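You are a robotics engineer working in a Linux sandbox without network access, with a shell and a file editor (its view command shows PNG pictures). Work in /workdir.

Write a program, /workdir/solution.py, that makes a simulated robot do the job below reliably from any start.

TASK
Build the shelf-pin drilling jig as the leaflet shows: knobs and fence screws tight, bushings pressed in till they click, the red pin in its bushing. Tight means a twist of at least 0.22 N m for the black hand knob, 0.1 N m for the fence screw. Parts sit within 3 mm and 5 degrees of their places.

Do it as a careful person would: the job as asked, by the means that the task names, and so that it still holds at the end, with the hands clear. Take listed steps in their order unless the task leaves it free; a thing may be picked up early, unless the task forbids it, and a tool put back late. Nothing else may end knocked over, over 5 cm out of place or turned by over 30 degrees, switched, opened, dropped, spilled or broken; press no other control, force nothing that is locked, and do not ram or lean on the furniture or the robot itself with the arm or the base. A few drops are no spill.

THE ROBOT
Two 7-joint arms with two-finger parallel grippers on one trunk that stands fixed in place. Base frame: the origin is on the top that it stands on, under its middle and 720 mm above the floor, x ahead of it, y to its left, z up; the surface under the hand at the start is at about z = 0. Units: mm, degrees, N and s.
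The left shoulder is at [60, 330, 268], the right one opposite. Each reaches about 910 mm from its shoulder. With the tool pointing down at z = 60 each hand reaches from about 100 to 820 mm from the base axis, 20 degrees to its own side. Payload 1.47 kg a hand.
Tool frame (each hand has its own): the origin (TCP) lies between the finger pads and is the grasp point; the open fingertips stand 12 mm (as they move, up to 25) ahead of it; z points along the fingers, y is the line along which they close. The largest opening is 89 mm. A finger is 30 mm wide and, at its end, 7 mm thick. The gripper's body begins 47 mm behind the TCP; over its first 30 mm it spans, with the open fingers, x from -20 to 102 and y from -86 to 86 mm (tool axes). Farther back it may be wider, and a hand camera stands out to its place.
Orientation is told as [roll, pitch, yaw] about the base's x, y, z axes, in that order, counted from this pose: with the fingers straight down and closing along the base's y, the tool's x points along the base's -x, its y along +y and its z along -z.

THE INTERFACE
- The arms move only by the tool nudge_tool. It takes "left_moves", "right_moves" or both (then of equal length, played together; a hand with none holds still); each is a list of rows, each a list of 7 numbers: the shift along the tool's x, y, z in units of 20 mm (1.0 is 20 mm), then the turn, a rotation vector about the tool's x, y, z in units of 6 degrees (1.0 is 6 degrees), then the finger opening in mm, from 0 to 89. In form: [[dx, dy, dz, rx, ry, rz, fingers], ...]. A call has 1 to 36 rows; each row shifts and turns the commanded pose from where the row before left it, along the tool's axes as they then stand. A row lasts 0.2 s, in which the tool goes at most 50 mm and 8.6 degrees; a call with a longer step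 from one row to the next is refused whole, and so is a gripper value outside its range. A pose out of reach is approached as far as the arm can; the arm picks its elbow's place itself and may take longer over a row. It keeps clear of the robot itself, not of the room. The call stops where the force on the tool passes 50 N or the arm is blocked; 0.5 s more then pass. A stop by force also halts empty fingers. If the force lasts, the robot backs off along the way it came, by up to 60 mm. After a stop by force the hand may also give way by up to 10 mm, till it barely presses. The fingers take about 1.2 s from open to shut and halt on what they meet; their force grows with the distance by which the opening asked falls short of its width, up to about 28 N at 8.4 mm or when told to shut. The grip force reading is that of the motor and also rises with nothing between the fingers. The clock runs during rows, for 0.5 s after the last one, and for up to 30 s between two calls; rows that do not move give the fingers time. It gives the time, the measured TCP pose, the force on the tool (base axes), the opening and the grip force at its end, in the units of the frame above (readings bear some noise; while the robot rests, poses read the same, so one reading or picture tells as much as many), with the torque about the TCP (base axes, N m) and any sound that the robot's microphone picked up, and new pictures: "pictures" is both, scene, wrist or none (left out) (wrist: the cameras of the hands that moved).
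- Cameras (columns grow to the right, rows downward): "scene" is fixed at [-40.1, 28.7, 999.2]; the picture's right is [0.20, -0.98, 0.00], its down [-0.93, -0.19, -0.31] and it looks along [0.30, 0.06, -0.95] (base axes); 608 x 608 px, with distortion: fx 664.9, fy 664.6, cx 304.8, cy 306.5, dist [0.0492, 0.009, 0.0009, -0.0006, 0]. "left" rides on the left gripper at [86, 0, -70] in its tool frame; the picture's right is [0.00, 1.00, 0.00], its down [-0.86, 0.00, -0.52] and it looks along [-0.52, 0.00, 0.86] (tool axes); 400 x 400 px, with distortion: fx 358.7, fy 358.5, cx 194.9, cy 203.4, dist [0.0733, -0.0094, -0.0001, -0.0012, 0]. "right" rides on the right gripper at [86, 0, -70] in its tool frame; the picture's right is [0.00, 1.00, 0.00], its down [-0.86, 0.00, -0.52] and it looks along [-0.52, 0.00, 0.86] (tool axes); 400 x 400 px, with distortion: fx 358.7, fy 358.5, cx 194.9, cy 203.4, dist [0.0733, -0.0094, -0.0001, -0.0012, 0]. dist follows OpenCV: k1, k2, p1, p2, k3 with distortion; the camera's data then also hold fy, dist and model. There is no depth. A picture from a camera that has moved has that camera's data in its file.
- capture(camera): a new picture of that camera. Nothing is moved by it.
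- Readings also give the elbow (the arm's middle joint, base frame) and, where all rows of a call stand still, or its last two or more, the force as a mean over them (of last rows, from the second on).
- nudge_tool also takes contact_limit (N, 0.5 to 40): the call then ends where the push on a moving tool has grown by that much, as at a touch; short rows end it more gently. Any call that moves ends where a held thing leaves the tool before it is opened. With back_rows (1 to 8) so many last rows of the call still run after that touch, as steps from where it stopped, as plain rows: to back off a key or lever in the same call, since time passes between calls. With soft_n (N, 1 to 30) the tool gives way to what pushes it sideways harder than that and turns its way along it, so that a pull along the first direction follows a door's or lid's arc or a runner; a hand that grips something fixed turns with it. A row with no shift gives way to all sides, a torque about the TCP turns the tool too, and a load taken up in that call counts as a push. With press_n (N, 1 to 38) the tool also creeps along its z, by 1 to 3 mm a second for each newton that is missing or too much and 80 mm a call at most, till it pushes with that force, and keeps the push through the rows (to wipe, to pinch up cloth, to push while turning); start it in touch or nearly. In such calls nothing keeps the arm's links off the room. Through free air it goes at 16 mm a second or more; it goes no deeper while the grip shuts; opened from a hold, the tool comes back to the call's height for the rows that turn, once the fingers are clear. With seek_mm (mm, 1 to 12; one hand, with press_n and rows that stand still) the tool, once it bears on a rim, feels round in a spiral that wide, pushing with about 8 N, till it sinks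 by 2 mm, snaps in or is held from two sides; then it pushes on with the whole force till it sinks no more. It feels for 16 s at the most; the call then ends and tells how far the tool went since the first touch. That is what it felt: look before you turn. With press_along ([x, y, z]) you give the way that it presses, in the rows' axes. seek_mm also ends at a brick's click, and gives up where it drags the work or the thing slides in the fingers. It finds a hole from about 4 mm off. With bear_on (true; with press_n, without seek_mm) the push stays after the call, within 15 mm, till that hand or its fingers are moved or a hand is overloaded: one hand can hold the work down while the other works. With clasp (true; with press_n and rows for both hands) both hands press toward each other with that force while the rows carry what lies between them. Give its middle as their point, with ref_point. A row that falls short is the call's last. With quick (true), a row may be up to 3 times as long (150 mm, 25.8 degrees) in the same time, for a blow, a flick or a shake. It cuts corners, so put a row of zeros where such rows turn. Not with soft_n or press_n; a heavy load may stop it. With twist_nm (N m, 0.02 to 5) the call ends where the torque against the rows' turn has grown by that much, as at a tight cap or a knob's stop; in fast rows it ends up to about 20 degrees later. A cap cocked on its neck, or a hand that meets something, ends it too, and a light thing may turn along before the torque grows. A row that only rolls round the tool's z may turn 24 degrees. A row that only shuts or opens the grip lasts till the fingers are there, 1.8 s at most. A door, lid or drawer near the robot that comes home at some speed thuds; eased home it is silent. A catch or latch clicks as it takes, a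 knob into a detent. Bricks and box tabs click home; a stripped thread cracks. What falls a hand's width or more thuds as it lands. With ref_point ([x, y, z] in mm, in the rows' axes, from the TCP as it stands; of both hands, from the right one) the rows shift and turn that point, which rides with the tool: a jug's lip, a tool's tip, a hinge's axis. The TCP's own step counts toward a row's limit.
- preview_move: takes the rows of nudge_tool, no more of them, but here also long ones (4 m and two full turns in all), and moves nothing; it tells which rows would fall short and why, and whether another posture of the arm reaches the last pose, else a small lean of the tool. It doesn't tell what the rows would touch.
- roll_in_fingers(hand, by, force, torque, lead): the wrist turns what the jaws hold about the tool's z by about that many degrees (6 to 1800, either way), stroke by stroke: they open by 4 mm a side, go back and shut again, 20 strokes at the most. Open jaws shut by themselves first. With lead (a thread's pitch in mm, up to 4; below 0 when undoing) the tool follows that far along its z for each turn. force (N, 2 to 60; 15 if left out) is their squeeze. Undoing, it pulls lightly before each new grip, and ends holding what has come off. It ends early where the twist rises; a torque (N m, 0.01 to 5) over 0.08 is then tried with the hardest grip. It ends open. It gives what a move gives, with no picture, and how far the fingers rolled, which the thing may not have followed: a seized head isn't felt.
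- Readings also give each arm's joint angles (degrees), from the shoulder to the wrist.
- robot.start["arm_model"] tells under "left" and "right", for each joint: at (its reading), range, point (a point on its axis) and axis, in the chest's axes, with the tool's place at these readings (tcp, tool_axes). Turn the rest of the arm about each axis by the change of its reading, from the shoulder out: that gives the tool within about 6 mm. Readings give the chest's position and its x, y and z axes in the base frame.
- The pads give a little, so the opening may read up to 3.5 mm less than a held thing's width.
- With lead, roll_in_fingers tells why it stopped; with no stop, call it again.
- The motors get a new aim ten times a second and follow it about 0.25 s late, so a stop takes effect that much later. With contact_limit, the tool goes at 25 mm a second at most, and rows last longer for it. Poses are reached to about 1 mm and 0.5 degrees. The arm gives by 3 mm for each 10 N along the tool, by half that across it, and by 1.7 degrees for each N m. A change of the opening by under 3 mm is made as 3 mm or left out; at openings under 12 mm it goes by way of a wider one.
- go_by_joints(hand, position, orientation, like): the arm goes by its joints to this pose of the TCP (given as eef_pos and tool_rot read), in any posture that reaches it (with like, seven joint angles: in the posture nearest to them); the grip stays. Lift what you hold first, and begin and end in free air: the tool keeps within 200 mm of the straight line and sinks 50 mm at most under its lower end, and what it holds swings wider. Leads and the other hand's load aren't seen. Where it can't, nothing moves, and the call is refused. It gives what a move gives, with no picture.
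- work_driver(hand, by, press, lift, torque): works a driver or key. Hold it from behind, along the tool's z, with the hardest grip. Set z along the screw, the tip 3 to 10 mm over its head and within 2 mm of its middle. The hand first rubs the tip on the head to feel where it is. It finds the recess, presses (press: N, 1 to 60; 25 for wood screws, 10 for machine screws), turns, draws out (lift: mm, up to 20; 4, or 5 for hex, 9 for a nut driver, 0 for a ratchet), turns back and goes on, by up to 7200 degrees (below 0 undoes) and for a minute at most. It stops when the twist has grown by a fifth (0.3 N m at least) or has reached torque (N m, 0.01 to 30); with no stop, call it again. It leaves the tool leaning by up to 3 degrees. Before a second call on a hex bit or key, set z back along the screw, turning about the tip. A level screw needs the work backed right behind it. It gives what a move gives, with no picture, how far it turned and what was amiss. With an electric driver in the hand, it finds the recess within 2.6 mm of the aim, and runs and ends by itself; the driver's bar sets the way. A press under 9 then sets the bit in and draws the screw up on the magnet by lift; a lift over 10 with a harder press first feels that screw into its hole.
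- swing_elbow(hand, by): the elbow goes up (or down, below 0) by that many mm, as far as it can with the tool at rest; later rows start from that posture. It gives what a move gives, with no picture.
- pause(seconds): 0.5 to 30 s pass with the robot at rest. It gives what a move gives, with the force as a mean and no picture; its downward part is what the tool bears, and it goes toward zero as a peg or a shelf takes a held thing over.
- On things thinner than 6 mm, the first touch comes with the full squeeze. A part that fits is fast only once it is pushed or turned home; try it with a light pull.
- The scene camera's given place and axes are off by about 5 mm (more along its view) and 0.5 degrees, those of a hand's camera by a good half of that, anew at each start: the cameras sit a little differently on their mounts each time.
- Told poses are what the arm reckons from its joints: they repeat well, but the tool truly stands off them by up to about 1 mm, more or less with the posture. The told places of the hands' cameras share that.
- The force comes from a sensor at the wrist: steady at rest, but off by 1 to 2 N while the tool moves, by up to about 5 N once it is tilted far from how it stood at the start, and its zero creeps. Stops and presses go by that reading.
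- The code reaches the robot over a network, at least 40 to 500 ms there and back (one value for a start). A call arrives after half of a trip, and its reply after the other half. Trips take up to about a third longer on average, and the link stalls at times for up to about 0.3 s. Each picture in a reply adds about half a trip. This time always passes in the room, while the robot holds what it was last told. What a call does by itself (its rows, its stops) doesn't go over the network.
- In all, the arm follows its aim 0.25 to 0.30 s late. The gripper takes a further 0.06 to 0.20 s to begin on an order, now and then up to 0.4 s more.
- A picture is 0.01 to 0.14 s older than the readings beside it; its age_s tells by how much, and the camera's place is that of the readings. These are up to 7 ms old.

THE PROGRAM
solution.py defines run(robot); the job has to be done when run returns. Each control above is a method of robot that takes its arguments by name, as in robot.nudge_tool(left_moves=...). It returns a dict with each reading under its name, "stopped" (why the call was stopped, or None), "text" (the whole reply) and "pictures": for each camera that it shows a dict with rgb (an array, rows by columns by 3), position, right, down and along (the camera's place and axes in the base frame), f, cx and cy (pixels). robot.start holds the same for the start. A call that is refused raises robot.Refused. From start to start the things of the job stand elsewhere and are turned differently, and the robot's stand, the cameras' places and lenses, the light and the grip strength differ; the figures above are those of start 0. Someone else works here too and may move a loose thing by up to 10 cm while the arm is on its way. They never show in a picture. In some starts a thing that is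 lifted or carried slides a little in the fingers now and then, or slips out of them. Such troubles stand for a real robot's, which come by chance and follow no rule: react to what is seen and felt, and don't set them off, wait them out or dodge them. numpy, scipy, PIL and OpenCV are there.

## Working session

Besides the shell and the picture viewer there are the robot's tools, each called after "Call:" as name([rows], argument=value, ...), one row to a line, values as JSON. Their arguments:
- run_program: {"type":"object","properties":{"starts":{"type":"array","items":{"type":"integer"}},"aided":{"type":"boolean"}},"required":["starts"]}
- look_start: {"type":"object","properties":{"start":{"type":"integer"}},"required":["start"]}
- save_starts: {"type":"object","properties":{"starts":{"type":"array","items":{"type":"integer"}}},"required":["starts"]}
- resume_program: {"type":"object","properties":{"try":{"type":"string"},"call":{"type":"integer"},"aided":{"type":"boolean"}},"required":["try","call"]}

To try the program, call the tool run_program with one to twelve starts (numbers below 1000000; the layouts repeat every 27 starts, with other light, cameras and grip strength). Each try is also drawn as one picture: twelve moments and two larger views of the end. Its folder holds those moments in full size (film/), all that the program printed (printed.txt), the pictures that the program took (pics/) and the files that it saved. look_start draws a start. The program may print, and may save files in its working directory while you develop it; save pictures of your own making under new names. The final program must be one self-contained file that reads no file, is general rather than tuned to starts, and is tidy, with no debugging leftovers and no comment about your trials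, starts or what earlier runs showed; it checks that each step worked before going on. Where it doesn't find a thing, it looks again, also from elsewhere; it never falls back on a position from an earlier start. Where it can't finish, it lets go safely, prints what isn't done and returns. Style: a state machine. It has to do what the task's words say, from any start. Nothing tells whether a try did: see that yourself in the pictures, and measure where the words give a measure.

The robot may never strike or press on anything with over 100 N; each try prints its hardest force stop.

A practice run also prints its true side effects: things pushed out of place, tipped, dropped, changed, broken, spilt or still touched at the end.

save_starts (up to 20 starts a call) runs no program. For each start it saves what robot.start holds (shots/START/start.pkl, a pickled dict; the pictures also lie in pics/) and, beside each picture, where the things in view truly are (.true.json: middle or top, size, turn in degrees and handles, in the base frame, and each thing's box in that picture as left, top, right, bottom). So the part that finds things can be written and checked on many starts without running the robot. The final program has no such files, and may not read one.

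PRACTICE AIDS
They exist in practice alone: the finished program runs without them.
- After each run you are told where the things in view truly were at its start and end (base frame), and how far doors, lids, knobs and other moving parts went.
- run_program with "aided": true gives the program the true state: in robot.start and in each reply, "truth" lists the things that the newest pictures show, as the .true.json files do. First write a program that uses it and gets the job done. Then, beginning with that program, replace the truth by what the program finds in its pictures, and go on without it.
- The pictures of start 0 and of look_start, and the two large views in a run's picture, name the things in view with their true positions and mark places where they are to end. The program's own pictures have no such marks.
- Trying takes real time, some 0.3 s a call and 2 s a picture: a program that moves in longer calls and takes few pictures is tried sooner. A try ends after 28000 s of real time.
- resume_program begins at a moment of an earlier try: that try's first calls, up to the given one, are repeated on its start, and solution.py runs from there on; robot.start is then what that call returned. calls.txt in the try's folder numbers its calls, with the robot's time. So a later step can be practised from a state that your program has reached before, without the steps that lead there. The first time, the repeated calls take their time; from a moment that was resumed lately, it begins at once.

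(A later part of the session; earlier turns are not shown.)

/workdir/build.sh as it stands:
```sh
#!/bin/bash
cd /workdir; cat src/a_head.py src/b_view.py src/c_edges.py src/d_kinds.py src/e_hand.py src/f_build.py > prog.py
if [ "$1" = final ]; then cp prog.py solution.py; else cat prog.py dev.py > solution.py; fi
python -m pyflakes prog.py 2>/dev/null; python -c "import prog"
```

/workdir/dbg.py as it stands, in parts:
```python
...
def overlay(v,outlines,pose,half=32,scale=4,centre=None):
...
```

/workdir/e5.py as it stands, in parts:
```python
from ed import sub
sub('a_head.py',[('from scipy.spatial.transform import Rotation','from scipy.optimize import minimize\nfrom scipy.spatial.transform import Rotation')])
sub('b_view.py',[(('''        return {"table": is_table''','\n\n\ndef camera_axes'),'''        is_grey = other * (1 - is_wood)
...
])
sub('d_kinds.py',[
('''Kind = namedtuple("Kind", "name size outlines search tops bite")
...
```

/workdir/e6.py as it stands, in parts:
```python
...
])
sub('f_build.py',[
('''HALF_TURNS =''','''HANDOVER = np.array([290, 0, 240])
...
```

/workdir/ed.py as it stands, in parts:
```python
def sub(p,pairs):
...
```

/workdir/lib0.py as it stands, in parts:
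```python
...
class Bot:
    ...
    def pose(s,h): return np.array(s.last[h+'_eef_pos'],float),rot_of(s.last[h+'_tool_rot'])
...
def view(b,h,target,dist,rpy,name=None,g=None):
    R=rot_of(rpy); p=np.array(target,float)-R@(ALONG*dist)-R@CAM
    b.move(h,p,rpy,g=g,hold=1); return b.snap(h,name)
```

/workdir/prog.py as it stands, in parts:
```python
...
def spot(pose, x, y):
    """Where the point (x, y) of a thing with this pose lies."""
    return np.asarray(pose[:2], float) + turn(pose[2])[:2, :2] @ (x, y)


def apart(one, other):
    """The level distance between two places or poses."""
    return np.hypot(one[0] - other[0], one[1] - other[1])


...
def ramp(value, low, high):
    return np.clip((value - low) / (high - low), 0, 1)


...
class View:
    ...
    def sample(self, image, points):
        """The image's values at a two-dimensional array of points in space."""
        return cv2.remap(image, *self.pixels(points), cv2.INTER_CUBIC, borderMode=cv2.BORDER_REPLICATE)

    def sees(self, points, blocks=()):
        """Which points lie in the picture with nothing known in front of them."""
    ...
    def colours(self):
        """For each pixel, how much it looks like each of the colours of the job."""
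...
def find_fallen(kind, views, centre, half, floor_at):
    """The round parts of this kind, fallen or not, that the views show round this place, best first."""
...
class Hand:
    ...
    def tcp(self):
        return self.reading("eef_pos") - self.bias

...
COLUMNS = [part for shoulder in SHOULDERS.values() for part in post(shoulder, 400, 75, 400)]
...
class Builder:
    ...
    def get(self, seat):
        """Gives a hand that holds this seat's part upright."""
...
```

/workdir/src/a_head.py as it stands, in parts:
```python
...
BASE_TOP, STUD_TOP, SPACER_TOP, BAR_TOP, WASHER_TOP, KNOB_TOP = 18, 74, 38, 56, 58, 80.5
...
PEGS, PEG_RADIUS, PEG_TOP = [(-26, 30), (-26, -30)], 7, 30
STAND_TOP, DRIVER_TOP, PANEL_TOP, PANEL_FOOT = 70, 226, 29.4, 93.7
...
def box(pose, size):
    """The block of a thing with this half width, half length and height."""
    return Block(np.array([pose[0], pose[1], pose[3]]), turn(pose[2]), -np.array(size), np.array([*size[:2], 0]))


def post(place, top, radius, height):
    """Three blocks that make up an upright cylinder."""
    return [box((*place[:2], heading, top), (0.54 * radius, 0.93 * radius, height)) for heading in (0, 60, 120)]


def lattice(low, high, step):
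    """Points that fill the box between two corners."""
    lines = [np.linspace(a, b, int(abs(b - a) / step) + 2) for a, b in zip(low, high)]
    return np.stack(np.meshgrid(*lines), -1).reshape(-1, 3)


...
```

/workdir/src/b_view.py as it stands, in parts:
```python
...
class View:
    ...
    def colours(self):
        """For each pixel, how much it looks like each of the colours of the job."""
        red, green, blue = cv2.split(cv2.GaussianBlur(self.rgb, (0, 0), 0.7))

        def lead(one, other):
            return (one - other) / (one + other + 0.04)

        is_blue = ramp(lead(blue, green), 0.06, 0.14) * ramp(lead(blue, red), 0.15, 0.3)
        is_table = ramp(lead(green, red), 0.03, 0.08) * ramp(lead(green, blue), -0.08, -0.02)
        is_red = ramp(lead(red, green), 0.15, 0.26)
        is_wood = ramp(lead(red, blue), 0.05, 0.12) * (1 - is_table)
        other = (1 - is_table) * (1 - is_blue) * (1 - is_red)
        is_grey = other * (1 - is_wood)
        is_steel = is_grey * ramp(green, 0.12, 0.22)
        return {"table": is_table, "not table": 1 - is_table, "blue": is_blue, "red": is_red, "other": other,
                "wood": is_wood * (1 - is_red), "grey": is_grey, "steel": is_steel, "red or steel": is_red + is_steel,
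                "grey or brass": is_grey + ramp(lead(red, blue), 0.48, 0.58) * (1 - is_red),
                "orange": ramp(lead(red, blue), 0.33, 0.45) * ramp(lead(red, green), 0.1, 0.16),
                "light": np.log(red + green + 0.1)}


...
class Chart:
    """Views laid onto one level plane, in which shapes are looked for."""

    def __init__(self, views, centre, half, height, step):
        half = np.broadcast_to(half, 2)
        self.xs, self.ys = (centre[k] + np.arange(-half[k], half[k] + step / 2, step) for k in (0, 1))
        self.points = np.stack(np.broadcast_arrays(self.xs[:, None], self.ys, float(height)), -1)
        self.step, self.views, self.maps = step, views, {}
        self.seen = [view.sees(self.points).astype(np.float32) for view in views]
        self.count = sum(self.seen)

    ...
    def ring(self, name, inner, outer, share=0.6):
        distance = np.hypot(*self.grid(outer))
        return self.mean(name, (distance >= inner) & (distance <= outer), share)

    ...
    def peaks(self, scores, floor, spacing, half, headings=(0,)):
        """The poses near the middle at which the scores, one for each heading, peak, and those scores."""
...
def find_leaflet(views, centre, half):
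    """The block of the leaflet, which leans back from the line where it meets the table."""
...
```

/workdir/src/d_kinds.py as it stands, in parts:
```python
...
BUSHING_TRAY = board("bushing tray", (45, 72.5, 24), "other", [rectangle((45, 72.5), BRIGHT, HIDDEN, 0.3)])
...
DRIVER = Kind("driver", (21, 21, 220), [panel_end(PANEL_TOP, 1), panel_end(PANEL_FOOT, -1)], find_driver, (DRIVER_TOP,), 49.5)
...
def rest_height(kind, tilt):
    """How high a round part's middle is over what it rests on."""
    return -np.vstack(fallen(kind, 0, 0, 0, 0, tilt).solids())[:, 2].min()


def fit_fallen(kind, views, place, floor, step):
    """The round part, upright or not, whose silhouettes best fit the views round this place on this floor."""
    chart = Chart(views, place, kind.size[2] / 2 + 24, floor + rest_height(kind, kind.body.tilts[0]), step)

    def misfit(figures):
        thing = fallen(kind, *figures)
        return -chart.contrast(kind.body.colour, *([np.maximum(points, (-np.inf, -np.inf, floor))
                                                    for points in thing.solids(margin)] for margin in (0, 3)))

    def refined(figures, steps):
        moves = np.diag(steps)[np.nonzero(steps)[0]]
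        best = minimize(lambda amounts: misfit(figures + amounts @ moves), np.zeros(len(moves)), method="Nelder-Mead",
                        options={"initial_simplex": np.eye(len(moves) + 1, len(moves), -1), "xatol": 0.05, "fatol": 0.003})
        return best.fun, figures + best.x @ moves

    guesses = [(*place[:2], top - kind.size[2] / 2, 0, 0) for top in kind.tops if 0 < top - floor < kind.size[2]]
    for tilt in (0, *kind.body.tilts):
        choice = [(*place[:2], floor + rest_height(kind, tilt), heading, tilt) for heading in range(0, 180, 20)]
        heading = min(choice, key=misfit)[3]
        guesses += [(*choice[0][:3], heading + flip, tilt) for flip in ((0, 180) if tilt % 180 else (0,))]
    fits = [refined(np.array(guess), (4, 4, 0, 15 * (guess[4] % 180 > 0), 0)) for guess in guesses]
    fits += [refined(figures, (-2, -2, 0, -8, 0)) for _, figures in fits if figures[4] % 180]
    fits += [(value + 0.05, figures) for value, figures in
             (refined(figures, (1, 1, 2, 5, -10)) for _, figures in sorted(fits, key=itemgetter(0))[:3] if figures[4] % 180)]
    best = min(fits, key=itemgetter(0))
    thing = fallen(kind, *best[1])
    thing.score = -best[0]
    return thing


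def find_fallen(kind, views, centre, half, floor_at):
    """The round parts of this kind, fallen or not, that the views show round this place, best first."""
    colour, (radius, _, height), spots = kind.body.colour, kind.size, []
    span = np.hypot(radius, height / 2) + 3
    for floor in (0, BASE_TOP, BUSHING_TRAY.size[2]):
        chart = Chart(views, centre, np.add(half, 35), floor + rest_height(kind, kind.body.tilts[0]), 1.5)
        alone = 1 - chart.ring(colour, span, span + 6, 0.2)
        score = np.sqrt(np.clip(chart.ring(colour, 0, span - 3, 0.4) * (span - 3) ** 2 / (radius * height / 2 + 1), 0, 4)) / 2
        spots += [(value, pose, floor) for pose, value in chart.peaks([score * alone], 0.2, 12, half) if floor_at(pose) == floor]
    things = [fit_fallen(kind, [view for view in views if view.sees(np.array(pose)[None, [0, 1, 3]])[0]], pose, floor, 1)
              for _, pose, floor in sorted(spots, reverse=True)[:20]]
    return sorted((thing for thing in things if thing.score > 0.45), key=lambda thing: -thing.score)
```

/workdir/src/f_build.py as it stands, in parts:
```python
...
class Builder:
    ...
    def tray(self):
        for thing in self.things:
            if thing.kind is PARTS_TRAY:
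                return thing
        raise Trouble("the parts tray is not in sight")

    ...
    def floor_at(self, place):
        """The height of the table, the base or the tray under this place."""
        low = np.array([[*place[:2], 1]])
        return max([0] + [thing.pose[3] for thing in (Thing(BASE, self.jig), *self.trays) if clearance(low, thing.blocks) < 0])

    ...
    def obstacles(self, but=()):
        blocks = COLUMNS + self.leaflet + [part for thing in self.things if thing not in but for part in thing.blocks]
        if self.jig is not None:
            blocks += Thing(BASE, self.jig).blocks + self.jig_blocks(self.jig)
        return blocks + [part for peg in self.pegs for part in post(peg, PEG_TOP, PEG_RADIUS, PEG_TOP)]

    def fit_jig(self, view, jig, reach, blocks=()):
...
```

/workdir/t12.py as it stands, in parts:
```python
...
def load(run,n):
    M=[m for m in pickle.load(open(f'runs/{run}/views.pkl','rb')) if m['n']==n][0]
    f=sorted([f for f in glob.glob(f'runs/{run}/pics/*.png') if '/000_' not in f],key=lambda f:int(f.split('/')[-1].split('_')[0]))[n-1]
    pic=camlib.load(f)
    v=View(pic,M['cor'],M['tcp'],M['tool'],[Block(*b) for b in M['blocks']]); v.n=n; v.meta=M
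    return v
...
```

```bash
cd /workdir && cat dev.py x2.py t26.py t27.py ed.py res.py tr.sh pic.sh
```

```text
# ======== development wrapper
import pickle as _pk, time as _time, traceback as _tb
_run=run
def run(robot):
    f=open('trace.txt','w'); G=globals(); S={'n':0,'t':0,'pic':0,'T':{}}; views=[]
    def log(*a): print(*a,file=f,flush=True)
    def fm(a,d=1): return '['+' '.join(f'{x:.{d}f}' for x in np.ravel(a))+']'
    def truth(r):
        for t in r.get('truth',[]):
            key=(t['name'],tuple(t['centre']),t.get('tilt'))
            if key not in S['T']: S['T'][key]=1; log('      T',t['name'],t['centre'],t.get('yaw'),t.get('tilt'))
    class P:
        start=robot.start; Refused=robot.Refused
        def __getattr__(s,name):
            def call(**kw):
                r=getattr(robot,name)(**kw); S['n']+=1
                if name=='capture': S['pic']+=1; truth(r); return r
                h='left' if 'left_moves' in kw else 'right' if 'right_moves' in kw else kw.get('hand'); S['t']=r['time_s']
                import sys; fr=sys._getframe(1); names=[]
                while fr and len(names)<3:
                    if fr.f_code.co_name not in('play','w','<lambda>','<listcomp>','follow','glide'): names.append(fr.f_code.co_name)
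                    fr=fr.f_back
                log(f"#{S['n']} {r['time_s']:.0f} {h[0]} {names[1]}.{names[0]}",fm(r[h+'_eef_pos']),fm(r[h+'_tool_rot']),'F'+fm(r[h+'_contact_force']),'Tz%.2f'%r[h+'_wrist_torque'][2],'w',r[h+'_gripper_width'],'J'+fm(np.array(r[h+'_joint angles'])[[0,2,4]],0),r.get('heard',''),('STOP '+r['stopped'][:150]) if r['stopped'] else '')
                known=('time_s','stopped','text','pictures','truth','heard','chest position','chest axes')
                extra={k:v for k,v in r.items() if k not in known and not k.startswith(('left','right','stop'))}
                if extra: log('      X',extra)
                if name=='work_driver' or (kw.get('twist_nm') and not r['stopped'] and r['time_s']-S.get('t0',0)<2.5): log(r['text'][:200],'...',r['text'][r['text'].find('chest axes'):])
                S['t0']=r['time_s']
                return r
            return call
    _look=Hand.look
    def look(h):
        v=_look(h); v.n=S['pic']; views.append(dict(n=v.n,call=S['n'],side=h.side,cor=h.correction,tcp=v.tcp,tool=v.tool,blocks=[tuple(b) for b in v.blocks],width=float(h.width),state=S.get('state'),load=h.load and (h.load.kind.name,h.load.offset,h.load.skew)))
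        log('   look',v.n); return v
    Hand.look=look
    _fit=G['fit']
    def fit(vs,outlines,pose,*a,**k):
        p,q=_fit(vs,outlines,pose,*a,**k)
        import sys; fr=sys._getframe(1); n=fr.f_code.co_name
        if n=='measured': n=fr.f_locals['self'].kind.name+'/'+fr.f_back.f_code.co_name
        if n=='fit_jig': n=fr.f_back.f_code.co_name
        if not n.endswith(('find','<listcomp>','leaning_washer')): log('   fit',n,[v.n for v in vs],fm(p,2),'d',fm(p[:3]-np.array(pose[:3]),2),'%.2f'%q)
        return p,q
    G['fit']=fit
    _find=G['find']
    def find(kind,vs,*a,**k):
        T=_find(kind,vs,*a,**k); log('   find',kind.name,[v.n for v in vs],*['%s%s %.2f*%.2f'%(fm(t.pose),'L' if t.kind is LEANING_WASHER else '',t.share,t.score) for t in T[:8]]); return T
    G['find']=find
    _ff=G['fit_fallen']
    def fit_fallen(kind,vs,place,floor,step):
        t=_ff(kind,vs,place,floor,step)
        if t.score>0.35 or step<1: log('   fallen',kind.name,[v.n for v in vs] if step<1 else '',fm(t.middle),'head %.0f tilt %.0f q %.2f'%(t.pose[2],t.tilt,t.score))
        return t
    G['fit_fallen']=fit_fallen
    _cal=Hand.calibrate
    def cal(h,vs,c): _cal(h,vs,c); log('   cal',fm(c[:3]),fm(np.degrees(c[3:])),fm(h.bias,2),fm(h.lens_to_tcp,2))
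    Hand.calibrate=cal
    import io as _io, base64 as _b64
    names={}
    for k,v in list(G.items()):
        if isinstance(v,(Kind,Seat)) or (isinstance(v,type) and k in ('Thing','Hand','Load','Block','Trouble','OutOfReach','Seat')): names[k]=v
        elif k.endswith('_SEATS'): names.update({f'{k}{i}':x for i,x in enumerate(v)})
    ids={id(v):k for k,v in names.items()}
    class Pk(_pk.Pickler):
        def persistent_id(s,o): return 'robot' if isinstance(o,P) else ids.get(id(o))
    class Up(_pk.Unpickler):
        def persistent_load(s,k): return S['P'] if k=='robot' else names[k]
    def save(b,name):
        if b.troubles: return
        for h in (b.left,b.right): h.reply={k:v for k,v in h.reply.items() if k not in ('pictures','truth','arm_model')}
        o=_io.BytesIO(); Pk(o).dump(b.__dict__); saved[name]=(S['n'],_b64.b64encode(o.getvalue()).decode()); _pk.dump(saved,open('states.pkl','wb'))
    saved={}
    if RESUME:
        S['n']=RESUME[1]; _init=Builder.__init__
        def init(b,r): _init(b,r); b.__dict__.update(Up(_io.BytesIO(_b64.b64decode(RESUME[2]))).load())
        Builder.__init__=init
    _states=Builder.states
    def states(b):
        A=_states(b); S['b']=b
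        if RESUME: K=list(A); A={k:A[k] for k in K[K.index(RESUME[0]):]}
        def wrapd(name,fn):
            def w():
                log('==',name,'call',S['n'],'t',S['t']); S['state']=name
                save(b,name)
                if name==STOP_AT: raise SystemExit
                try: fn()
                except Exception as e: log('!!',name,repr(e)); raise
            return w
        return {k:wrapd(k,v) for k,v in A.items()}
    Builder.states=states
    truth(robot.start); t0=_time.process_time()
    S['P']=P()
    try: _run(S['P'])
    except SystemExit: pass
    except Exception: log(_tb.format_exc()); print(_tb.format_exc()[-600:])
    _pk.dump(views,open('views.pkl','wb')); print('calls',S['n'],'t',S['t'],'cpu %.0f'%(_time.process_time()-t0))
STOP_AT=None; RESUME=None

# ---- practice experiment: let things go in mid-carry and photograph them
import json as _json
def _let_fall(b,hand,rng,goal):
    kind=hand.load.kind
    path=hand.line([((*hand.aim[:2],LOW),hand.yaw),((*goal,LOW),hand.yaw)],40)[:8]; k=rng.integers(0,min(4,len(path))); rows=[]
    for i,(place,axes) in enumerate(path+path[-1:]*2):
        rows.append([float(v) for v in (*(hand.axes.T@(place-hand.aim)/20),0,0,0,0 if i<k else 2*kind.size[0]+9)]); hand.aim=place
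    hand.load=None; hand.opening=2*kind.size[0]+9
    hand.note(b.robot.nudge_tool(**{f"{hand.side}_moves":rows}),True)
def _xstates(b):
    A=_st0(b); K=list(A)[:5]; A={k:A[k] for k in K}; rng=np.random.default_rng(int(abs(b.left.reading('eef_pos')[0])*10))
    def rain():
        for kind in (SPACER,SPACER,KNOB,KNOB,BUSHING,BUSHING,BUSHING,BUSHING,PIN,SCREW,SCREW,WASHER,FENCE):
            try:
                hand=b.hand_for(kind); b.fetch(hand,kind); _let_fall(b,hand,rng,b.jig[:2])
            except Trouble as e: print(kind.name,e); b.free_hands()
    def shoot():
        seen={}
        def snap(hand,place,h,yaw=ALONG):
            try: b.travel(hand,(*place[:2],h),yaw)
            except Trouble: return
            r=b.robot.capture(camera=hand.side); hand.look()
            for t in r.get('truth',[]):
                for k in [k for k in seen if k[0]==t['name'] and apart(k[1],t['centre'])<4]: del seen[k]
                seen[(t['name'],tuple(t['centre']))]=t
        for hand,places in ((b.left,((30,340),(80,420),(130,340),(130,130),(60,130),(-60,130))),(b.right,((110,-190),(10,-220),(-70,-150)))):
            b.use(hand,WIDE)
            for p in places: snap(hand,spot(b.bench,*p),HIGH)
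        for t in list(seen.values()):
            if t.get('tilt',0)>8 and 'driver' not in t['name']:
                c=t['centre']; hand=b.left if c[1]>0 else b.right
                if apart(c,SHOULDERS[hand.side])>200:
                    b.use(hand,45); snap(hand,c,LOW); snap(hand,c,110)
        _json.dump(list(seen.values()),open('landed.json','w'))
    return {**A,'rain':rain,'shoot':shoot}
_st0=Builder.states; Builder.states=_xstates
import cv2,numpy as np,t12,json,pickle,glob,camlib
from prog import *
def loadn(run,n):
    return t12.load(run,n)
CASES=[]
for r in ('108','119','124'):
    run=f'035_start{r}'; M=[m for m in pickle.load(open(f'runs/{run}/views.pkl','rb')) if m['state']=='shoot']
    for t in json.load(open(f'runs/{run}/landed.json')):
        if t.get('tilt',0)>8:
            CASES.append((run,t,[m['n'] for m in M if m['tcp'][2]>300],[m['n'] for m in M if m['tcp'][2]<300 and apart(m['tcp'],t['centre'])<5]))
if __name__=='__main__':
    import dbg
    ims=[]
    for run,t,far,near in CASES:
        c=np.array(t['centre']); V=[loadn(run,n) for n in far]; V=[v for v in V if v.sees(c[None])[0]]
        a=dbg.overlay(min(V,key=lambda v:np.linalg.norm(v.eye-c)),[],(*c[:2],0,c[2]),25,3.2)
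        b=dbg.overlay(loadn(run,near[0]),[],(*c[:2],0,c[2]),50,1.6) if near else 0*a
        cv2.putText(b,f"{t['tilt']} {t['yaw']:.0f}",(2,12),0,0.45,(255,255,0)); ims.append(np.hstack([a,b]))
    ims+=[0*ims[0]]*(-len(ims)%4)
    cv2.imwrite('m1.png',np.vstack([np.hstack(ims[i:i+4]) for i in range(0,len(ims),4)])[...,::-1])
import sys,time,cv2,numpy as np,t12,dbg,t26
from prog import *
K={'jig spacer':SPACER,'fender washer':WASHER,'drill bushing':BUSHING,'black hand knob':KNOB,'fence screw':SCREW,'index pin':PIN}
SOL=[box((270,60,0,18),BASE.size),box((280,315,0,24),BUSHING_TRAY.size),box((280,-195,0,18),PARTS_TRAY.size)]
def floor_at(p): return max([0]+[b.origin[2] for b in SOL if clearance(np.array([[p[0],p[1],1]]),[b])<0])
def draw(v,th,half,scale):
    c=th.middle; im=dbg.overlay(v,[],(*c[:2],0,c[2]),half,scale); u0,v0=v.pixels(c[None])
    for P in th.solids():
        u,w=v.pixels(P); q=np.c_[scale*(u0+half-u),scale*(v0+half-w)]
        cv2.polylines(im,[cv2.convexHull(np.int32(q*16))],True,(0,255,0),1,cv2.LINE_AA,4)
    return im
if __name__=='__main__':
  ims=[]; np.set_printoptions(suppress=True,precision=1)
  for run,t,far,near in t26.CASES:
    c=np.array(t['centre']); kind=K[t['name']]; V=[t12.load(run,n) for n in far+near]
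    for v in V: v.blocks+=SOL
    V=[v for v in V if v.sees(c[None]+(0,0,3))[0]]; t0=time.time()
    th=fit_fallen(kind,V,c[:2]+(3,-3),floor_at(c),0.6)
    print(kind.name,c,t['tilt'],'| d',th.middle-c,'tilt %.0f head %.0f q %.2f  %d views %.1fs'%(th.tilt,th.pose[2],th.score,len(V),time.time()-t0))
    ims.append(draw(min(V,key=lambda v:np.linalg.norm(v.eye-c)),th,60 if near else 30,1.75 if near else 3.5))
  ims+=[0*ims[0]]*(-len(ims)%7)
  cv2.imwrite('m1.png',np.vstack([np.hstack(ims[i:i+7]) for i in range(0,len(ims),7)])[...,::-1])
def sub(p,pairs):
    p='/workdir/src/'+p; s=open(p).read()
    for a,b in pairs:
        if isinstance(a,tuple):
            i=s.index(a[0]); j=s.index(a[1],i); s=s[:i]+b+s[j:]
        else:
            assert s.count(a)==1,(a,s.count(a)); s=s.replace(a,b)
    open(p,'w').write(s)
import sys,pickle,os
# res.py run "state" ["stop state"]
os.system('/workdir/build.sh'); n,b=pickle.load(open(f'/workdir/runs/{sys.argv[1]}/states.pkl','rb'))[sys.argv[2]]
open('/workdir/solution.py','a').write(f"\nRESUME=({sys.argv[2]!r},{n},{b!r})\nSTOP_AT={(sys.argv[3] if len(sys.argv)>3 else None)!r}\n"); print('call',n)
#!/bin/bash
# tr.sh run from to [exclude] : compact trace
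sed -n "/== $2/,/== ${3:-zzzz}/p" /workdir/runs/$1/trace.txt | grep -v "${4:-\.settle\|travel.move\|^   look\|^      T}" | sed 's/STOP stopped in row/STOP/; s/(.* hand): the force on the tool changed.*/touch/; s/-0.0 /0 /g; s/ 0.0 / 0 /g; s/\[0.0 /[0 /g; s/ Tz-\?0.0[012]//; s/\[-\?0\(\.[0-5]\)\? -\?0\(\.[0-5]\)\? \(-\?[0-9.]*\)\] F/y\3 F/; s/ F\[-\?0\(\.[0-9]\)\? -\?0\(\.[0-9]\)\? -\?0\(\.[0-9]\)\?\]//' | cut -c1-${W:-150}
#!/bin/bash
# pic.sh run cols scale n1 n2 ... -> montage of the looks with these numbers
r=$1; c=$2; s=$3; shift 3; F=()
for n in "$@"; do F+=("runs/$r/pics/$(ls runs/$r/pics | grep png | grep -v '^000' | sort -n | sed -n ${n}p)"); done
echo ${F[@]} | sed 's/runs[^ ]*pics.//g'; python montr.py m1.png $c $s "${F[@]}"
```

```bash
cd /workdir && ./build.sh && cat t12.py dbg.py && time python t27.py
```

```text
import pickle,json,glob,sys,cv2,numpy as np
from prog import *
import camlib
def load(run,n):
    M=[m for m in pickle.load(open(f'runs/{run}/views.pkl','rb')) if m['n']==n][0]
    f=sorted([f for f in glob.glob(f'runs/{run}/pics/*.png') if '/000_' not in f],key=lambda f:int(f.split('/')[-1].split('_')[0]))[n-1]
    pic=camlib.load(f)
    v=View(pic,M['cor'],M['tcp'],M['tool'],[Block(*b) for b in M['blocks']]); v.n=n; v.meta=M
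    return v
if __name__=='__main__':
    ims=[]
    for run,n in (('022_start40',34),('022_start40',33),('022_start31',46)):
        v=load(run,n)
        ys,zs=np.meshgrid(np.arange(-50,50,0.2),np.arange(-25,32,0.2))
        P=v.tcp+np.stack([0*ys+15,ys,zs],-1)@v.tool.T
        im=(np.clip(v.sample(v.rgb,P),0,1)**0.55*255).astype(np.uint8).copy()
        for y in range(-50,50,10): cv2.line(im,((y+50)*5,0),((y+50)*5,8),(255,255,0),1); cv2.putText(im,str(y),((y+50)*5,18),0,0.35,(255,255,0))
        for z in range(-20,32,10): cv2.line(im,(0,(z+25)*5),(500,(z+25)*5),(255,0,0),1); cv2.putText(im,str(z),(2,(z+25)*5-2),0,0.35,(255,255,0))
        ims.append(im); print(v.meta['width'])
    cv2.imwrite('m1.png',np.hstack(ims)[...,::-1])
from prog import *
import cv2
def overlay(v,outlines,pose,half=32,scale=4,centre=None):
    o=np.array([pose[0],pose[1],pose[3]]); u0,v0=v.pixels(o[None] if centre is None else np.array([centre])); u0,v0=float(u0[0]),float(v0[0])
    M=np.array([[-scale,0,scale*(u0+half)],[0,-scale,scale*(v0+half)]],float)
    im=cv2.warpAffine(np.ascontiguousarray(v.picture['rgb']),M,(int(2*half*scale),)*2,flags=cv2.INTER_CUBIC)
    for P,N,mix,drop in outlines:
        P=o+P@turn(pose[2]).T; N=N@turn(pose[2]).T; f=((v.eye-P)*N).sum(1)>0; P[f,2]-=drop; k=np.isfinite(P[:,2]); P,N=P[k],N[k]; k=v.sees(P); P,N=P[k],N[k]
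        if not len(P): continue
        t=edge_offsets(v,np.array(mix,float),P,N,1.0)
        for (a,b),tt in zip(np.c_[v.pixels(P)],t):
            q=M@[a,b,1]; cv2.circle(im,(int(q[0]*16),int(q[1]*16)),16,(0,255,0) if abs(tt)<0.5 else (255,0,255),-1,cv2.LINE_AA,4)
    return im
spacer [343. 343.  14.] 90 | d [-0.4 -0.8  0. ] tilt 90 head 97 q 0.89  5 views 0.2s
bushing [280. 293.  32.] 80 | d [-0.6 -0.1  0.3] tilt 80 head 179 q 0.73  5 views 0.3s
bushing [290. 324.  32.] 80 | d [ 0.1 -0.3  0.3] tilt 80 head 195 q 0.75  5 views 0.4s
screw [ 364. -143.    4.] 84 | d [1.1 0.2 0.8] tilt 84 head 179 q 0.64  10 views 0.6s
washer [ 260. -222.   28.] 54 | d [ 0.3  1.  -0.2] tilt 50 head 26 q 0.55  8 views 0.4s
spacer [385. 270.  14.] 90 | d [-0.   1.7  0. ] tilt 90 head 73 q 0.78  5 views 0.2s
bushing [266. 225.   8.] 80 | d [-0.4  1.   0.3] tilt 80 head 81 q 0.76  8 views 0.4s
bushing [261. 262.  30.] 62 | d [-1.   1.2  2.3] tilt 80 head 335 q 0.58  5 views 0.4s
bushing [246. 314.  30.] 90 | d [0.  2.7 2.3] tilt 80 head 173 q 0.62  3 views 0.2s
bushing [291. 219.  13.] 180 | d [-0.3  1.5 -0.5] tilt 180 head 20 q 0.67  8 views 0.4s
knob [456. 279.  11.] 180 | d [ 0.7 -1.6 -7.5] tilt 63 head 92 q 0.44  5 views 0.3s
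screw [ 317. -103.    4.] 84 | d [0.2 1.4 0.8] tilt 84 head 320 q 0.66  9 views 0.5s
knob [363. 424.  11.] 180 | d [0.7 1.3 3.4] tilt 53 head 130 q 0.52  3 views 0.2s
washer [ 245. -251.   19.] 180 | d [-0.  1.  5.] tilt 25 head 384 q 0.63  8 views 0.4s
pin [ 177. -166.    9.] 90 | d [ 1.3 -2.8 -0. ] tilt 90 head 129 q 0.74  6 views 0.4s
bushing [270. 321.  32.] 80 | d [-0.1 -2.4  0.3] tilt 80 head -17 q 0.63  5 views 0.4s
bushing [264. 215.   8.] 80 | d [-0.1 -1.6  0.3] tilt 80 head 15 q 0.70  8 views 0.4s
knob [439. 267.  14.] 53 | d [ 3.9 -1.9  0.4] tilt 53 head 111 q 0.53  5 views 0.3s
screw [282. -64.  22.] 84 | d [ 1.1 -3.6  0.8] tilt 84 head 135 q 0.60  9 views 0.6s
real	0m9.464s
user	0m9.333s
sys	0m0.270s
```

```bash
cd /workdir && cat > t28.py <<'EOF'
import cv2,numpy as np,t12,dbg,t26,t27
from prog import *
ims=[]
for run,t,far,near in t26.CASES:
    if 'knob' not in t['name']: continue
    c=np.array(t['centre']); V=[t12.load(run,n) for n in far+near]; V=[v for v in V if v.sees(c[None]+(0,0,3))[0]]
    row=[]
    for v in sorted(V,key=lambda v:np.linalg.norm(v.eye-c))[:2]:
        d=np.linalg.norm(v.eye-c); half=int(30*359/d); sc=100/half
        a=dbg.overlay(v,[],(*c[:2],0,c[2]),half,sc); a=((a/255)**0.6*255).astype(np.uint8)
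        keep=v.picture; v.picture=dict(keep,rgb=(np.dstack([v.colours['grey or brass'],v.colours['grey'],v.colours['not table']]).clip(0,1)*255).astype(np.uint8))
        b=dbg.overlay(v,[],(*c[:2],0,c[2]),half,sc); v.picture=keep
        row+=[cv2.resize(a,(200,200)),cv2.resize(b,(200,200))]
    ims.append(np.hstack(row))
cv2.imwrite('m1.png',np.vstack(ims)[...,::-1])
EOF
python t28.py
```

```text
(no output)
```

View /workdir/m1.png

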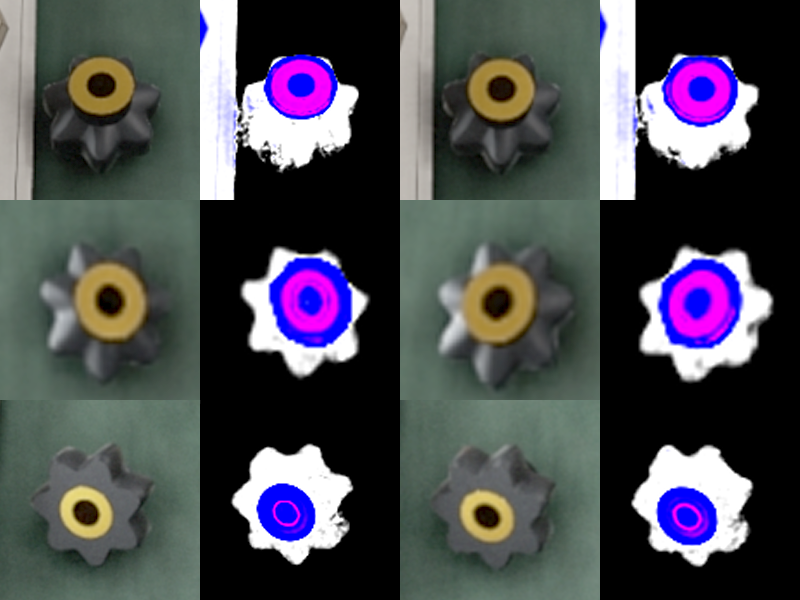

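```bash
cd /workdir && cat > t29.py <<'EOF'
import cv2,numpy as np,json,glob,camlib
from prog import *
def lead(a,b): return (a-b)/(a+b+0.04)
import pickle,t12,os
for run in sorted(os.listdir('runs')):
    if not os.path.exists(f'runs/{run}/views.pkl') or int(run[:3])<30: continue
    M=pickle.load(open(f'runs/{run}/views.pkl','rb'))
    K=[m for m in M if m['state']=='start knob 1' and m['tcp'][2]<120]
    C=[m for m in M if m['state']=='calibrate the left hand']
    T=[m for m in M if m['state']=='press in bushing 1' and m['tcp'][2]<120]
    if not(K and C and T): continue
    out=[]
    for m,top,rs in ((K[0],22.5,(5.5,6.3)),(C[0],18,(10,14)),(T[0],24,(14,15))):
        v=t12.load(run,m['n']); P=np.array([[(*spot((*v.tcp[:2],a),r,0),top) for a in range(0,360,20)] for r in rs])
        c=v.sample(v.rgb,P)[v.sees(P)]; r,g,b=np.median(c,0); out.append('%.2f %.2f g%.2f'%(lead(r,b),lead(r,g),g))
    print(run,' | '.join(out))
EOF
python t29.py
```

```text
031_start56 0.59 0.11 g0.41 | 0.11 0.02 g0.84 | 0.19 0.05 g0.70
031_start62 0.63 0.16 g0.39 | 0.19 0.07 g0.69 | 0.24 0.11 g0.66
031_start70 0.55 0.12 g0.42 | 0.07 0.02 g0.83 | 0.20 0.05 g0.60
031_start77 0.63 0.12 g0.27 | 0.10 0.03 g0.81 | 0.26 0.11 g0.47
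033_start81 -0.03 -0.14 g0.25 | 0.17 0.05 g0.64 | 0.32 0.12 g0.38
033_start83 0.53 0.13 g0.39 | 0.05 0.01 g0.94 | 0.15 0.04 g0.80
033_start87 0.65 0.16 g0.39 | 0.07 0.00 g1.00 | 0.26 0.09 g0.70
033_start88 0.68 0.16 g0.26 | 0.20 0.06 g0.61 | 0.34 0.13 g0.36
033_start91 0.63 0.15 g0.46 | 0.17 0.05 g0.64 | 0.30 0.11 g0.44
```

```bash
cd /workdir && python - <<'EOF'
from ed import sub
sub('b_view.py',[("ramp(lead(red, blue), 0.48, 0.58) * (1 - is_red)","ramp(lead(red, blue), 0.36, 0.44) * (1 - is_red)")])
EOF
./build.sh; python t27.py | grep knob
cat > t30.py <<'EOF'
# bench-wide search test
import time,json,pickle,numpy as np,t12,t27
from prog import *
np.set_printoptions(suppress=True,precision=0)
for r in ('108','119','124'):
    run=f'035_start{r}'; M=[m for m in pickle.load(open(f'runs/{run}/views.pkl','rb')) if m['state']=='shoot' and m['tcp'][2]>300]
    V=[t12.load(run,m['n']) for m in M]
    leaf=find_leaflet(V[:5],np.array([520,60]),(100,160))
    for v in V: v.blocks+=COLUMNS+leaf
    T=json.load(open(f'runs/{run}/landed.json'))
    for name,kind in t27.K.items():
        t0=time.time(); F=find_fallen(kind,V,np.array([300,60]),(240,450),t27.floor_at)
        print(run,name,'%.0fs'%(time.time()-t0),'TRUE',[(t['centre'],t.get('tilt')) for t in T if t['name']==name])
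        for f in F[:9]:
            near=min(T,key=lambda t:apart(t['centre'],f.middle))
            print('     ',f.middle,'tilt %.0f q %.2f'%(f.tilt,f.score),near['name'] if apart(near['centre'],f.middle)<12 else '-')
EOF
python t30.py
```

```text
knob [456. 279.  11.] 180 | d [-3.2  5.7  3.4] tilt 53 head 367 q 0.58  5 views 0.4s
knob [363. 424.  11.] 180 | d [0.9 1.3 3.4] tilt 53 head 128 q 0.62  3 views 0.2s
knob [439. 267.  14.] 53 | d [ 4.2 -1.9  0.4] tilt 53 head 112 q 0.58  5 views 0.3s
035_start108 jig spacer 8s TRUE [([320.0, 220.0, 10.0], 0), ([343.0, 343.0, 14.0], 90)]
      [343. 342.  14.] tilt 90 q 0.87 jig spacer
      [320. 221.  16.] tilt 126 q 0.74 jig spacer
035_start108 fender washer 11s TRUE [([254.0, -165.0, 29.0], 0), ([257.0, -187.0, 19.0], 0)]
      [494. 324.   6.] tilt 25 q 0.74 -
      [278. 290.  30.] tilt 25 q 0.70 drill bushing
      [253. 314.  30.] tilt 25 q 0.69 drill bushing
      [ 116. -307.    6.] tilt 25 q 0.66 -
      [498. -68.  10.] tilt 50 q 0.65 -
      [253. 363.  30.] tilt 25 q 0.64 drill bushing
      [502. -27.   6.] tilt 25 q 0.64 -
      [290. 323.  34.] tilt 50 q 0.64 drill bushing
      [253. 267.  30.] tilt 25 q 0.63 drill bushing
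035_start108 drill bushing 10s TRUE [([254.0, 364.0, 21.0], 0), ([253.0, 315.0, 21.0], 0), ([254.0, 266.0, 21.0], 0), ([280.0, 293.0, 32.0], 80), ([290.0, 324.0, 32.0], 80), ([306.0, 265.0, 21.0], 0)]
      [306. 261.  15.] tilt 5 q 0.73 drill bushing
      [280. 292.  32.] tilt 80 q 0.71 drill bushing
      [290. 324.  32.] tilt 80 q 0.71 drill bushing
      [253. 364.  20.] tilt 0 q 0.70 drill bushing
      [253. 314.  20.] tilt 0 q 0.69 drill bushing
      [254. 263.  20.] tilt 0 q 0.67 drill bushing
      [498. 331.   8.] tilt 80 q 0.61 -
      [501. 257.   8.] tilt 80 q 0.55 -
      [496.  61.   8.] tilt 80 q 0.51 -
035_start108 black hand knob 11s TRUE [([443.0, 219.0, 11.0], 0)]
      [501. -27.  14.] tilt 53 q 0.59 -
      [ 257. -181.   11.] tilt 0 q 0.59 fender washer
      [499. 325.  14.] tilt 53 q 0.57 -
      [498.  32.  11.] tilt 0 q 0.49 -
      [446. 219.  14.] tilt 53 q 0.49 black hand knob
035_start108 fence screw 10s TRUE [([364.0, -143.0, 4.0], 84)]
      [272. 292.  21.] tilt 0 q 0.62 drill bushing
      [284. 323.  29.] tilt 72 q 0.50 drill bushing
      [251. 317.  21.] tilt 0 q 0.47 drill bushing
      [309. 266.  21.] tilt 0 q 0.47 drill bushing
035_start108 index pin 10s TRUE [([307.0, -245.0, 26.0], 4)]
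      [ 308. -243.   26.] tilt 0 q 0.58 index pin
      [ 252. -179.   24.] tilt 65 q 0.55 fender washer
      [285. 298.  41.] tilt 133 q 0.54 drill bushing
035_start119 jig spacer 7s TRUE [([385.0, 270.0, 14.0], 90), ([352.0, 330.0, 10.0], 0)]
      [351. 331.  10.] tilt 0 q 0.88 jig spacer
      [385. 272.  14.] tilt 90 q 0.87 jig spacer
035_start119 fender washer 11s TRUE [([260.0, -222.0, 28.0], 54), ([254.0, -165.0, 29.0], 0)]
      [ 254. -164.   28.] tilt -8 q 0.82 fender washer
      [496. -63.  10.] tilt 50 q 0.78 -
      [245. 316.  34.] tilt 50 q 0.66 drill bushing
      [ 117. -305.    6.] tilt 25 q 0.64 -
      [ 260. -221.   28.] tilt 50 q 0.64 fender washer
      [482. 336.   6.] tilt 25 q 0.60 -
      [ 113. -311.    6.] tilt 25 q 0.60 -
      [266. 225.  10.] tilt 50 q 0.58 drill bushing
      [261. 261.  30.] tilt 25 q 0.58 drill bushing
035_start119 drill bushing 9s TRUE [([254.0, 365.0, 21.0], 0), ([266.0, 225.0, 8.0], 80), ([261.0, 262.0, 30.0], 62), ([306.0, 365.0, 21.0], 0), ([246.0, 314.0, 30.0], 90), ([291.0, 219.0, 13.0], 180)]
      [ 252. -168.   24.] tilt 48 q 0.64 fender washer
      [246. 316.  32.] tilt 80 q 0.59 drill bushing
      [ 260. -222.   20.] tilt 0 q 0.59 fender washer
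      [260. 263.  32.] tilt 80 q 0.58 drill bushing
      [264. 228.   8.] tilt 80 q 0.47 drill bushing
035_start119 black hand knob 10s TRUE [([456.0, 279.0, 11.0], 180), ([363.0, 424.0, 11.0], 180)]
      [364. 428.  14.] tilt 53 q 0.63 black hand knob
      [452. 285.  14.] tilt 53 q 0.57 black hand knob
      [ 254. -169.   11.] tilt 0 q 0.53 fender washer
      [495. -44.  14.] tilt 53 q 0.52 -
      [494.  -9.  11.] tilt 0 q 0.51 -
      [492.  37.  14.] tilt 53 q 0.47 -
035_start119 fence screw 10s TRUE [([317.0, -103.0, 4.0], 84)]
      [243. 313.  27.] tilt 55 q 0.63 drill bushing
      [266. 259.  21.] tilt 0 q 0.51 drill bushing
035_start119 index pin 10s TRUE [([306.0, -245.0, 26.0], 0)]
      [ 307. -244.   26.] tilt 0 q 0.69 index pin
035_start124 jig spacer 7s TRUE [([370.0, 295.0, 10.0], 0), ([431.0, 372.0, 10.0], 0)]
      [370. 293.  10.] tilt 0 q 0.87 jig spacer
      [432. 370.  10.] tilt 0 q 0.87 jig spacer
035_start124 fender washer 10s TRUE [([254.0, -165.0, 29.0], 0), ([245.0, -251.0, 19.0], 180)]
      [ 254. -167.   30.] tilt -6 q 0.79 fender washer
      [ 477. -102.   10.] tilt 50 q 0.66 -
      [254. 262.  30.] tilt 25 q 0.65 drill bushing
      [477. 296.  10.] tilt 50 q 0.64 -
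      [ 184. -176.   10.] tilt 50 q 0.63 -
      [271. 319.  34.] tilt 37 q 0.63 drill bushing
      [ 112. -302.    6.] tilt 25 q 0.63 -
      [308. 313.  30.] tilt 25 q 0.62 drill bushing
      [254. 363.  30.] tilt 25 q 0.62 drill bushing
035_start124 drill bushing 7s TRUE [([254.0, 365.0, 21.0], 0), ([270.0, 321.0, 32.0], 80), ([254.0, 265.0, 21.0], 0), ([306.0, 365.0, 21.0], 0), ([306.0, 315.0, 21.0], 0), ([264.0, 215.0, 8.0], 80)]
      [264. 214.   8.] tilt 80 q 0.69 drill bushing
      [ 251. -170.   24.] tilt 46 q 0.64 fender washer
      [270. 318.  32.] tilt 80 q 0.59 drill bushing
      [ 242. -252.   16.] tilt 36 q 0.57 fender washer
035_start124 black hand knob 7s TRUE [([439.0, 267.0, 14.0], 53)]
      [479. 352.  14.] tilt 53 q 0.60 -
      [480. 100.  14.] tilt 53 q 0.54 -
      [442. 268.  11.] tilt 0 q 0.53 black hand knob
      [ 253. -173.   11.] tilt 0 q 0.50 fender washer
      [ 245. -256.   11.] tilt 0 q 0.49 fender washer
      [480. -26.  14.] tilt 53 q 0.49 -
      [481. 209.  14.] tilt 53 q 0.48 -
      [480.  24.  14.] tilt 53 q 0.47 -
035_start124 fence screw 7s TRUE [([282.0, -64.0, 22.0], 84)]
      [267. 317.  23.] tilt 43 q 0.65 drill bushing
035_start124 index pin 7s TRUE [([177.0, -166.0, 9.0], 90)]
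      [ 179. -170.    9.] tilt 90 q 0.71 index pin
```

```bash
cd /workdir && python - <<'EOF'
from ed import sub
sub('a_head.py',[('''def lattice(''','''def swollen(blocks, margin):
    return [block._replace(low=block.low - margin, high=block.high + margin) for block in blocks]


def lattice(''')])
sub('b_view.py',[("is_steel = is_grey * ramp(green, 0.12, 0.22)","is_steel = is_grey * ramp(green, 0.12, 0.22) * ramp(green, 0.78, 0.66)"),
('"grey or brass": is_grey + ramp(lead(red, blue), 0.36, 0.44) * (1 - is_red),','"dark or brass": is_grey * ramp(green, 0.6, 0.45) + ramp(lead(red, blue), 0.36, 0.44) * (1 - is_red),'),
("def __init__(self, views, centre, half, height, step):","def __init__(self, views, centre, half, height, step, blocks=()):"),
("self.seen = [view.sees(self.points).astype","self.seen = [view.sees(self.points, blocks).astype"),
])
sub('d_kinds.py',[('"grey or brass"','"dark or brass"'),
("def fit_fallen(kind, views, place, floor, step):","def fit_fallen(kind, views, place, floor, step, blocks):"),
("floor + rest_height(kind, kind.body.tilts[0]), step)","floor + rest_height(kind, kind.body.tilts[0]), step, blocks)"),
(("def find_fallen(","    return sorted((thing for thing in things if thing.score > 0.45)"),'''def find_fallen(kind, views, centre, half, floor_at, blocks):
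    """The round parts of this kind, fallen or not, that show outside the blocks round this place, best first."""
    body, spots = kind.body, []
    span = np.hypot(kind.size[0], kind.size[2] / 2)
    filled = sum(2 * radius * (lower - upper + 4) for radius, upper, lower in body.cylinders) / (np.pi * span ** 2)
    for floor in (0, BASE_TOP, BUSHING_TRAY.size[2]):
        chart = Chart(views, centre, np.add(half, 35), floor + rest_height(kind, body.tilts[0]), 2, blocks)
        around = np.nan_to_num(chart.ring(body.colour, span + 3, span + 9, 0.2))
        score = (chart.ring(body.colour, 0, span, 0.4) + chart.ring(body.colour, 0, span / 2, 0.3)) / 2 - around
        spots += [(value, pose, floor) for pose, value in chart.peaks([score], filled / 4, 12, half) if floor_at(pose) == floor]
    things = [fit_fallen(kind, views, pose, floor, 1, blocks) for _, pose, floor in sorted(spots, reverse=True)[:10]]
'''),
])
sub('f_build.py',[
('''        return blocks + [part for peg in self.pegs for part in post(peg, PEG_TOP, PEG_RADIUS, PEG_TOP)]
''','''        blocks += [box((*thing.pose[:3], STAND_TOP), STAND_SIZE) for thing in self.things if thing.kind is DRIVER and thing not in but]
        return blocks + [part for peg in self.pegs for part in post(peg, PEG_TOP, PEG_RADIUS, PEG_TOP)]

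    def masks(self, but=()):
        """Blocks that cover all that is known, but not what lies on the base or on a tray."""
        return [block if block.origin[2] <= BUSHING_TRAY.size[2] and block.high[0] > 40 else swollen(block, 3)
                for block in self.obstacles(but)]
''')])
EOF
grep -n "STAND" src/*.py
```

```text
src/a_head.py:22:STAND_TOP, DRIVER_TOP, PANEL_TOP, PANEL_FOOT = 70, 226, 29.4, 93.7
src/d_kinds.py:47:STAND_OUTLINES = [rectangle((35, 52), BRIGHT)]
src/f_build.py:99:        blocks += [box((*thing.pose[:3], STAND_TOP), STAND_SIZE) for thing in self.things if thing.kind is DRIVER and thing not in but]
src/f_build.py:810:        stand, share = fit([view], STAND_OUTLINES, (*taken.origin[:2], taken.yaw + taken.skew, STAND_TOP), 8,
src/f_build.py:815:        if self.insert(hand, pose, STAND_TOP + DRIVER.size[2]) > DRIVER_TOP + 25:
```

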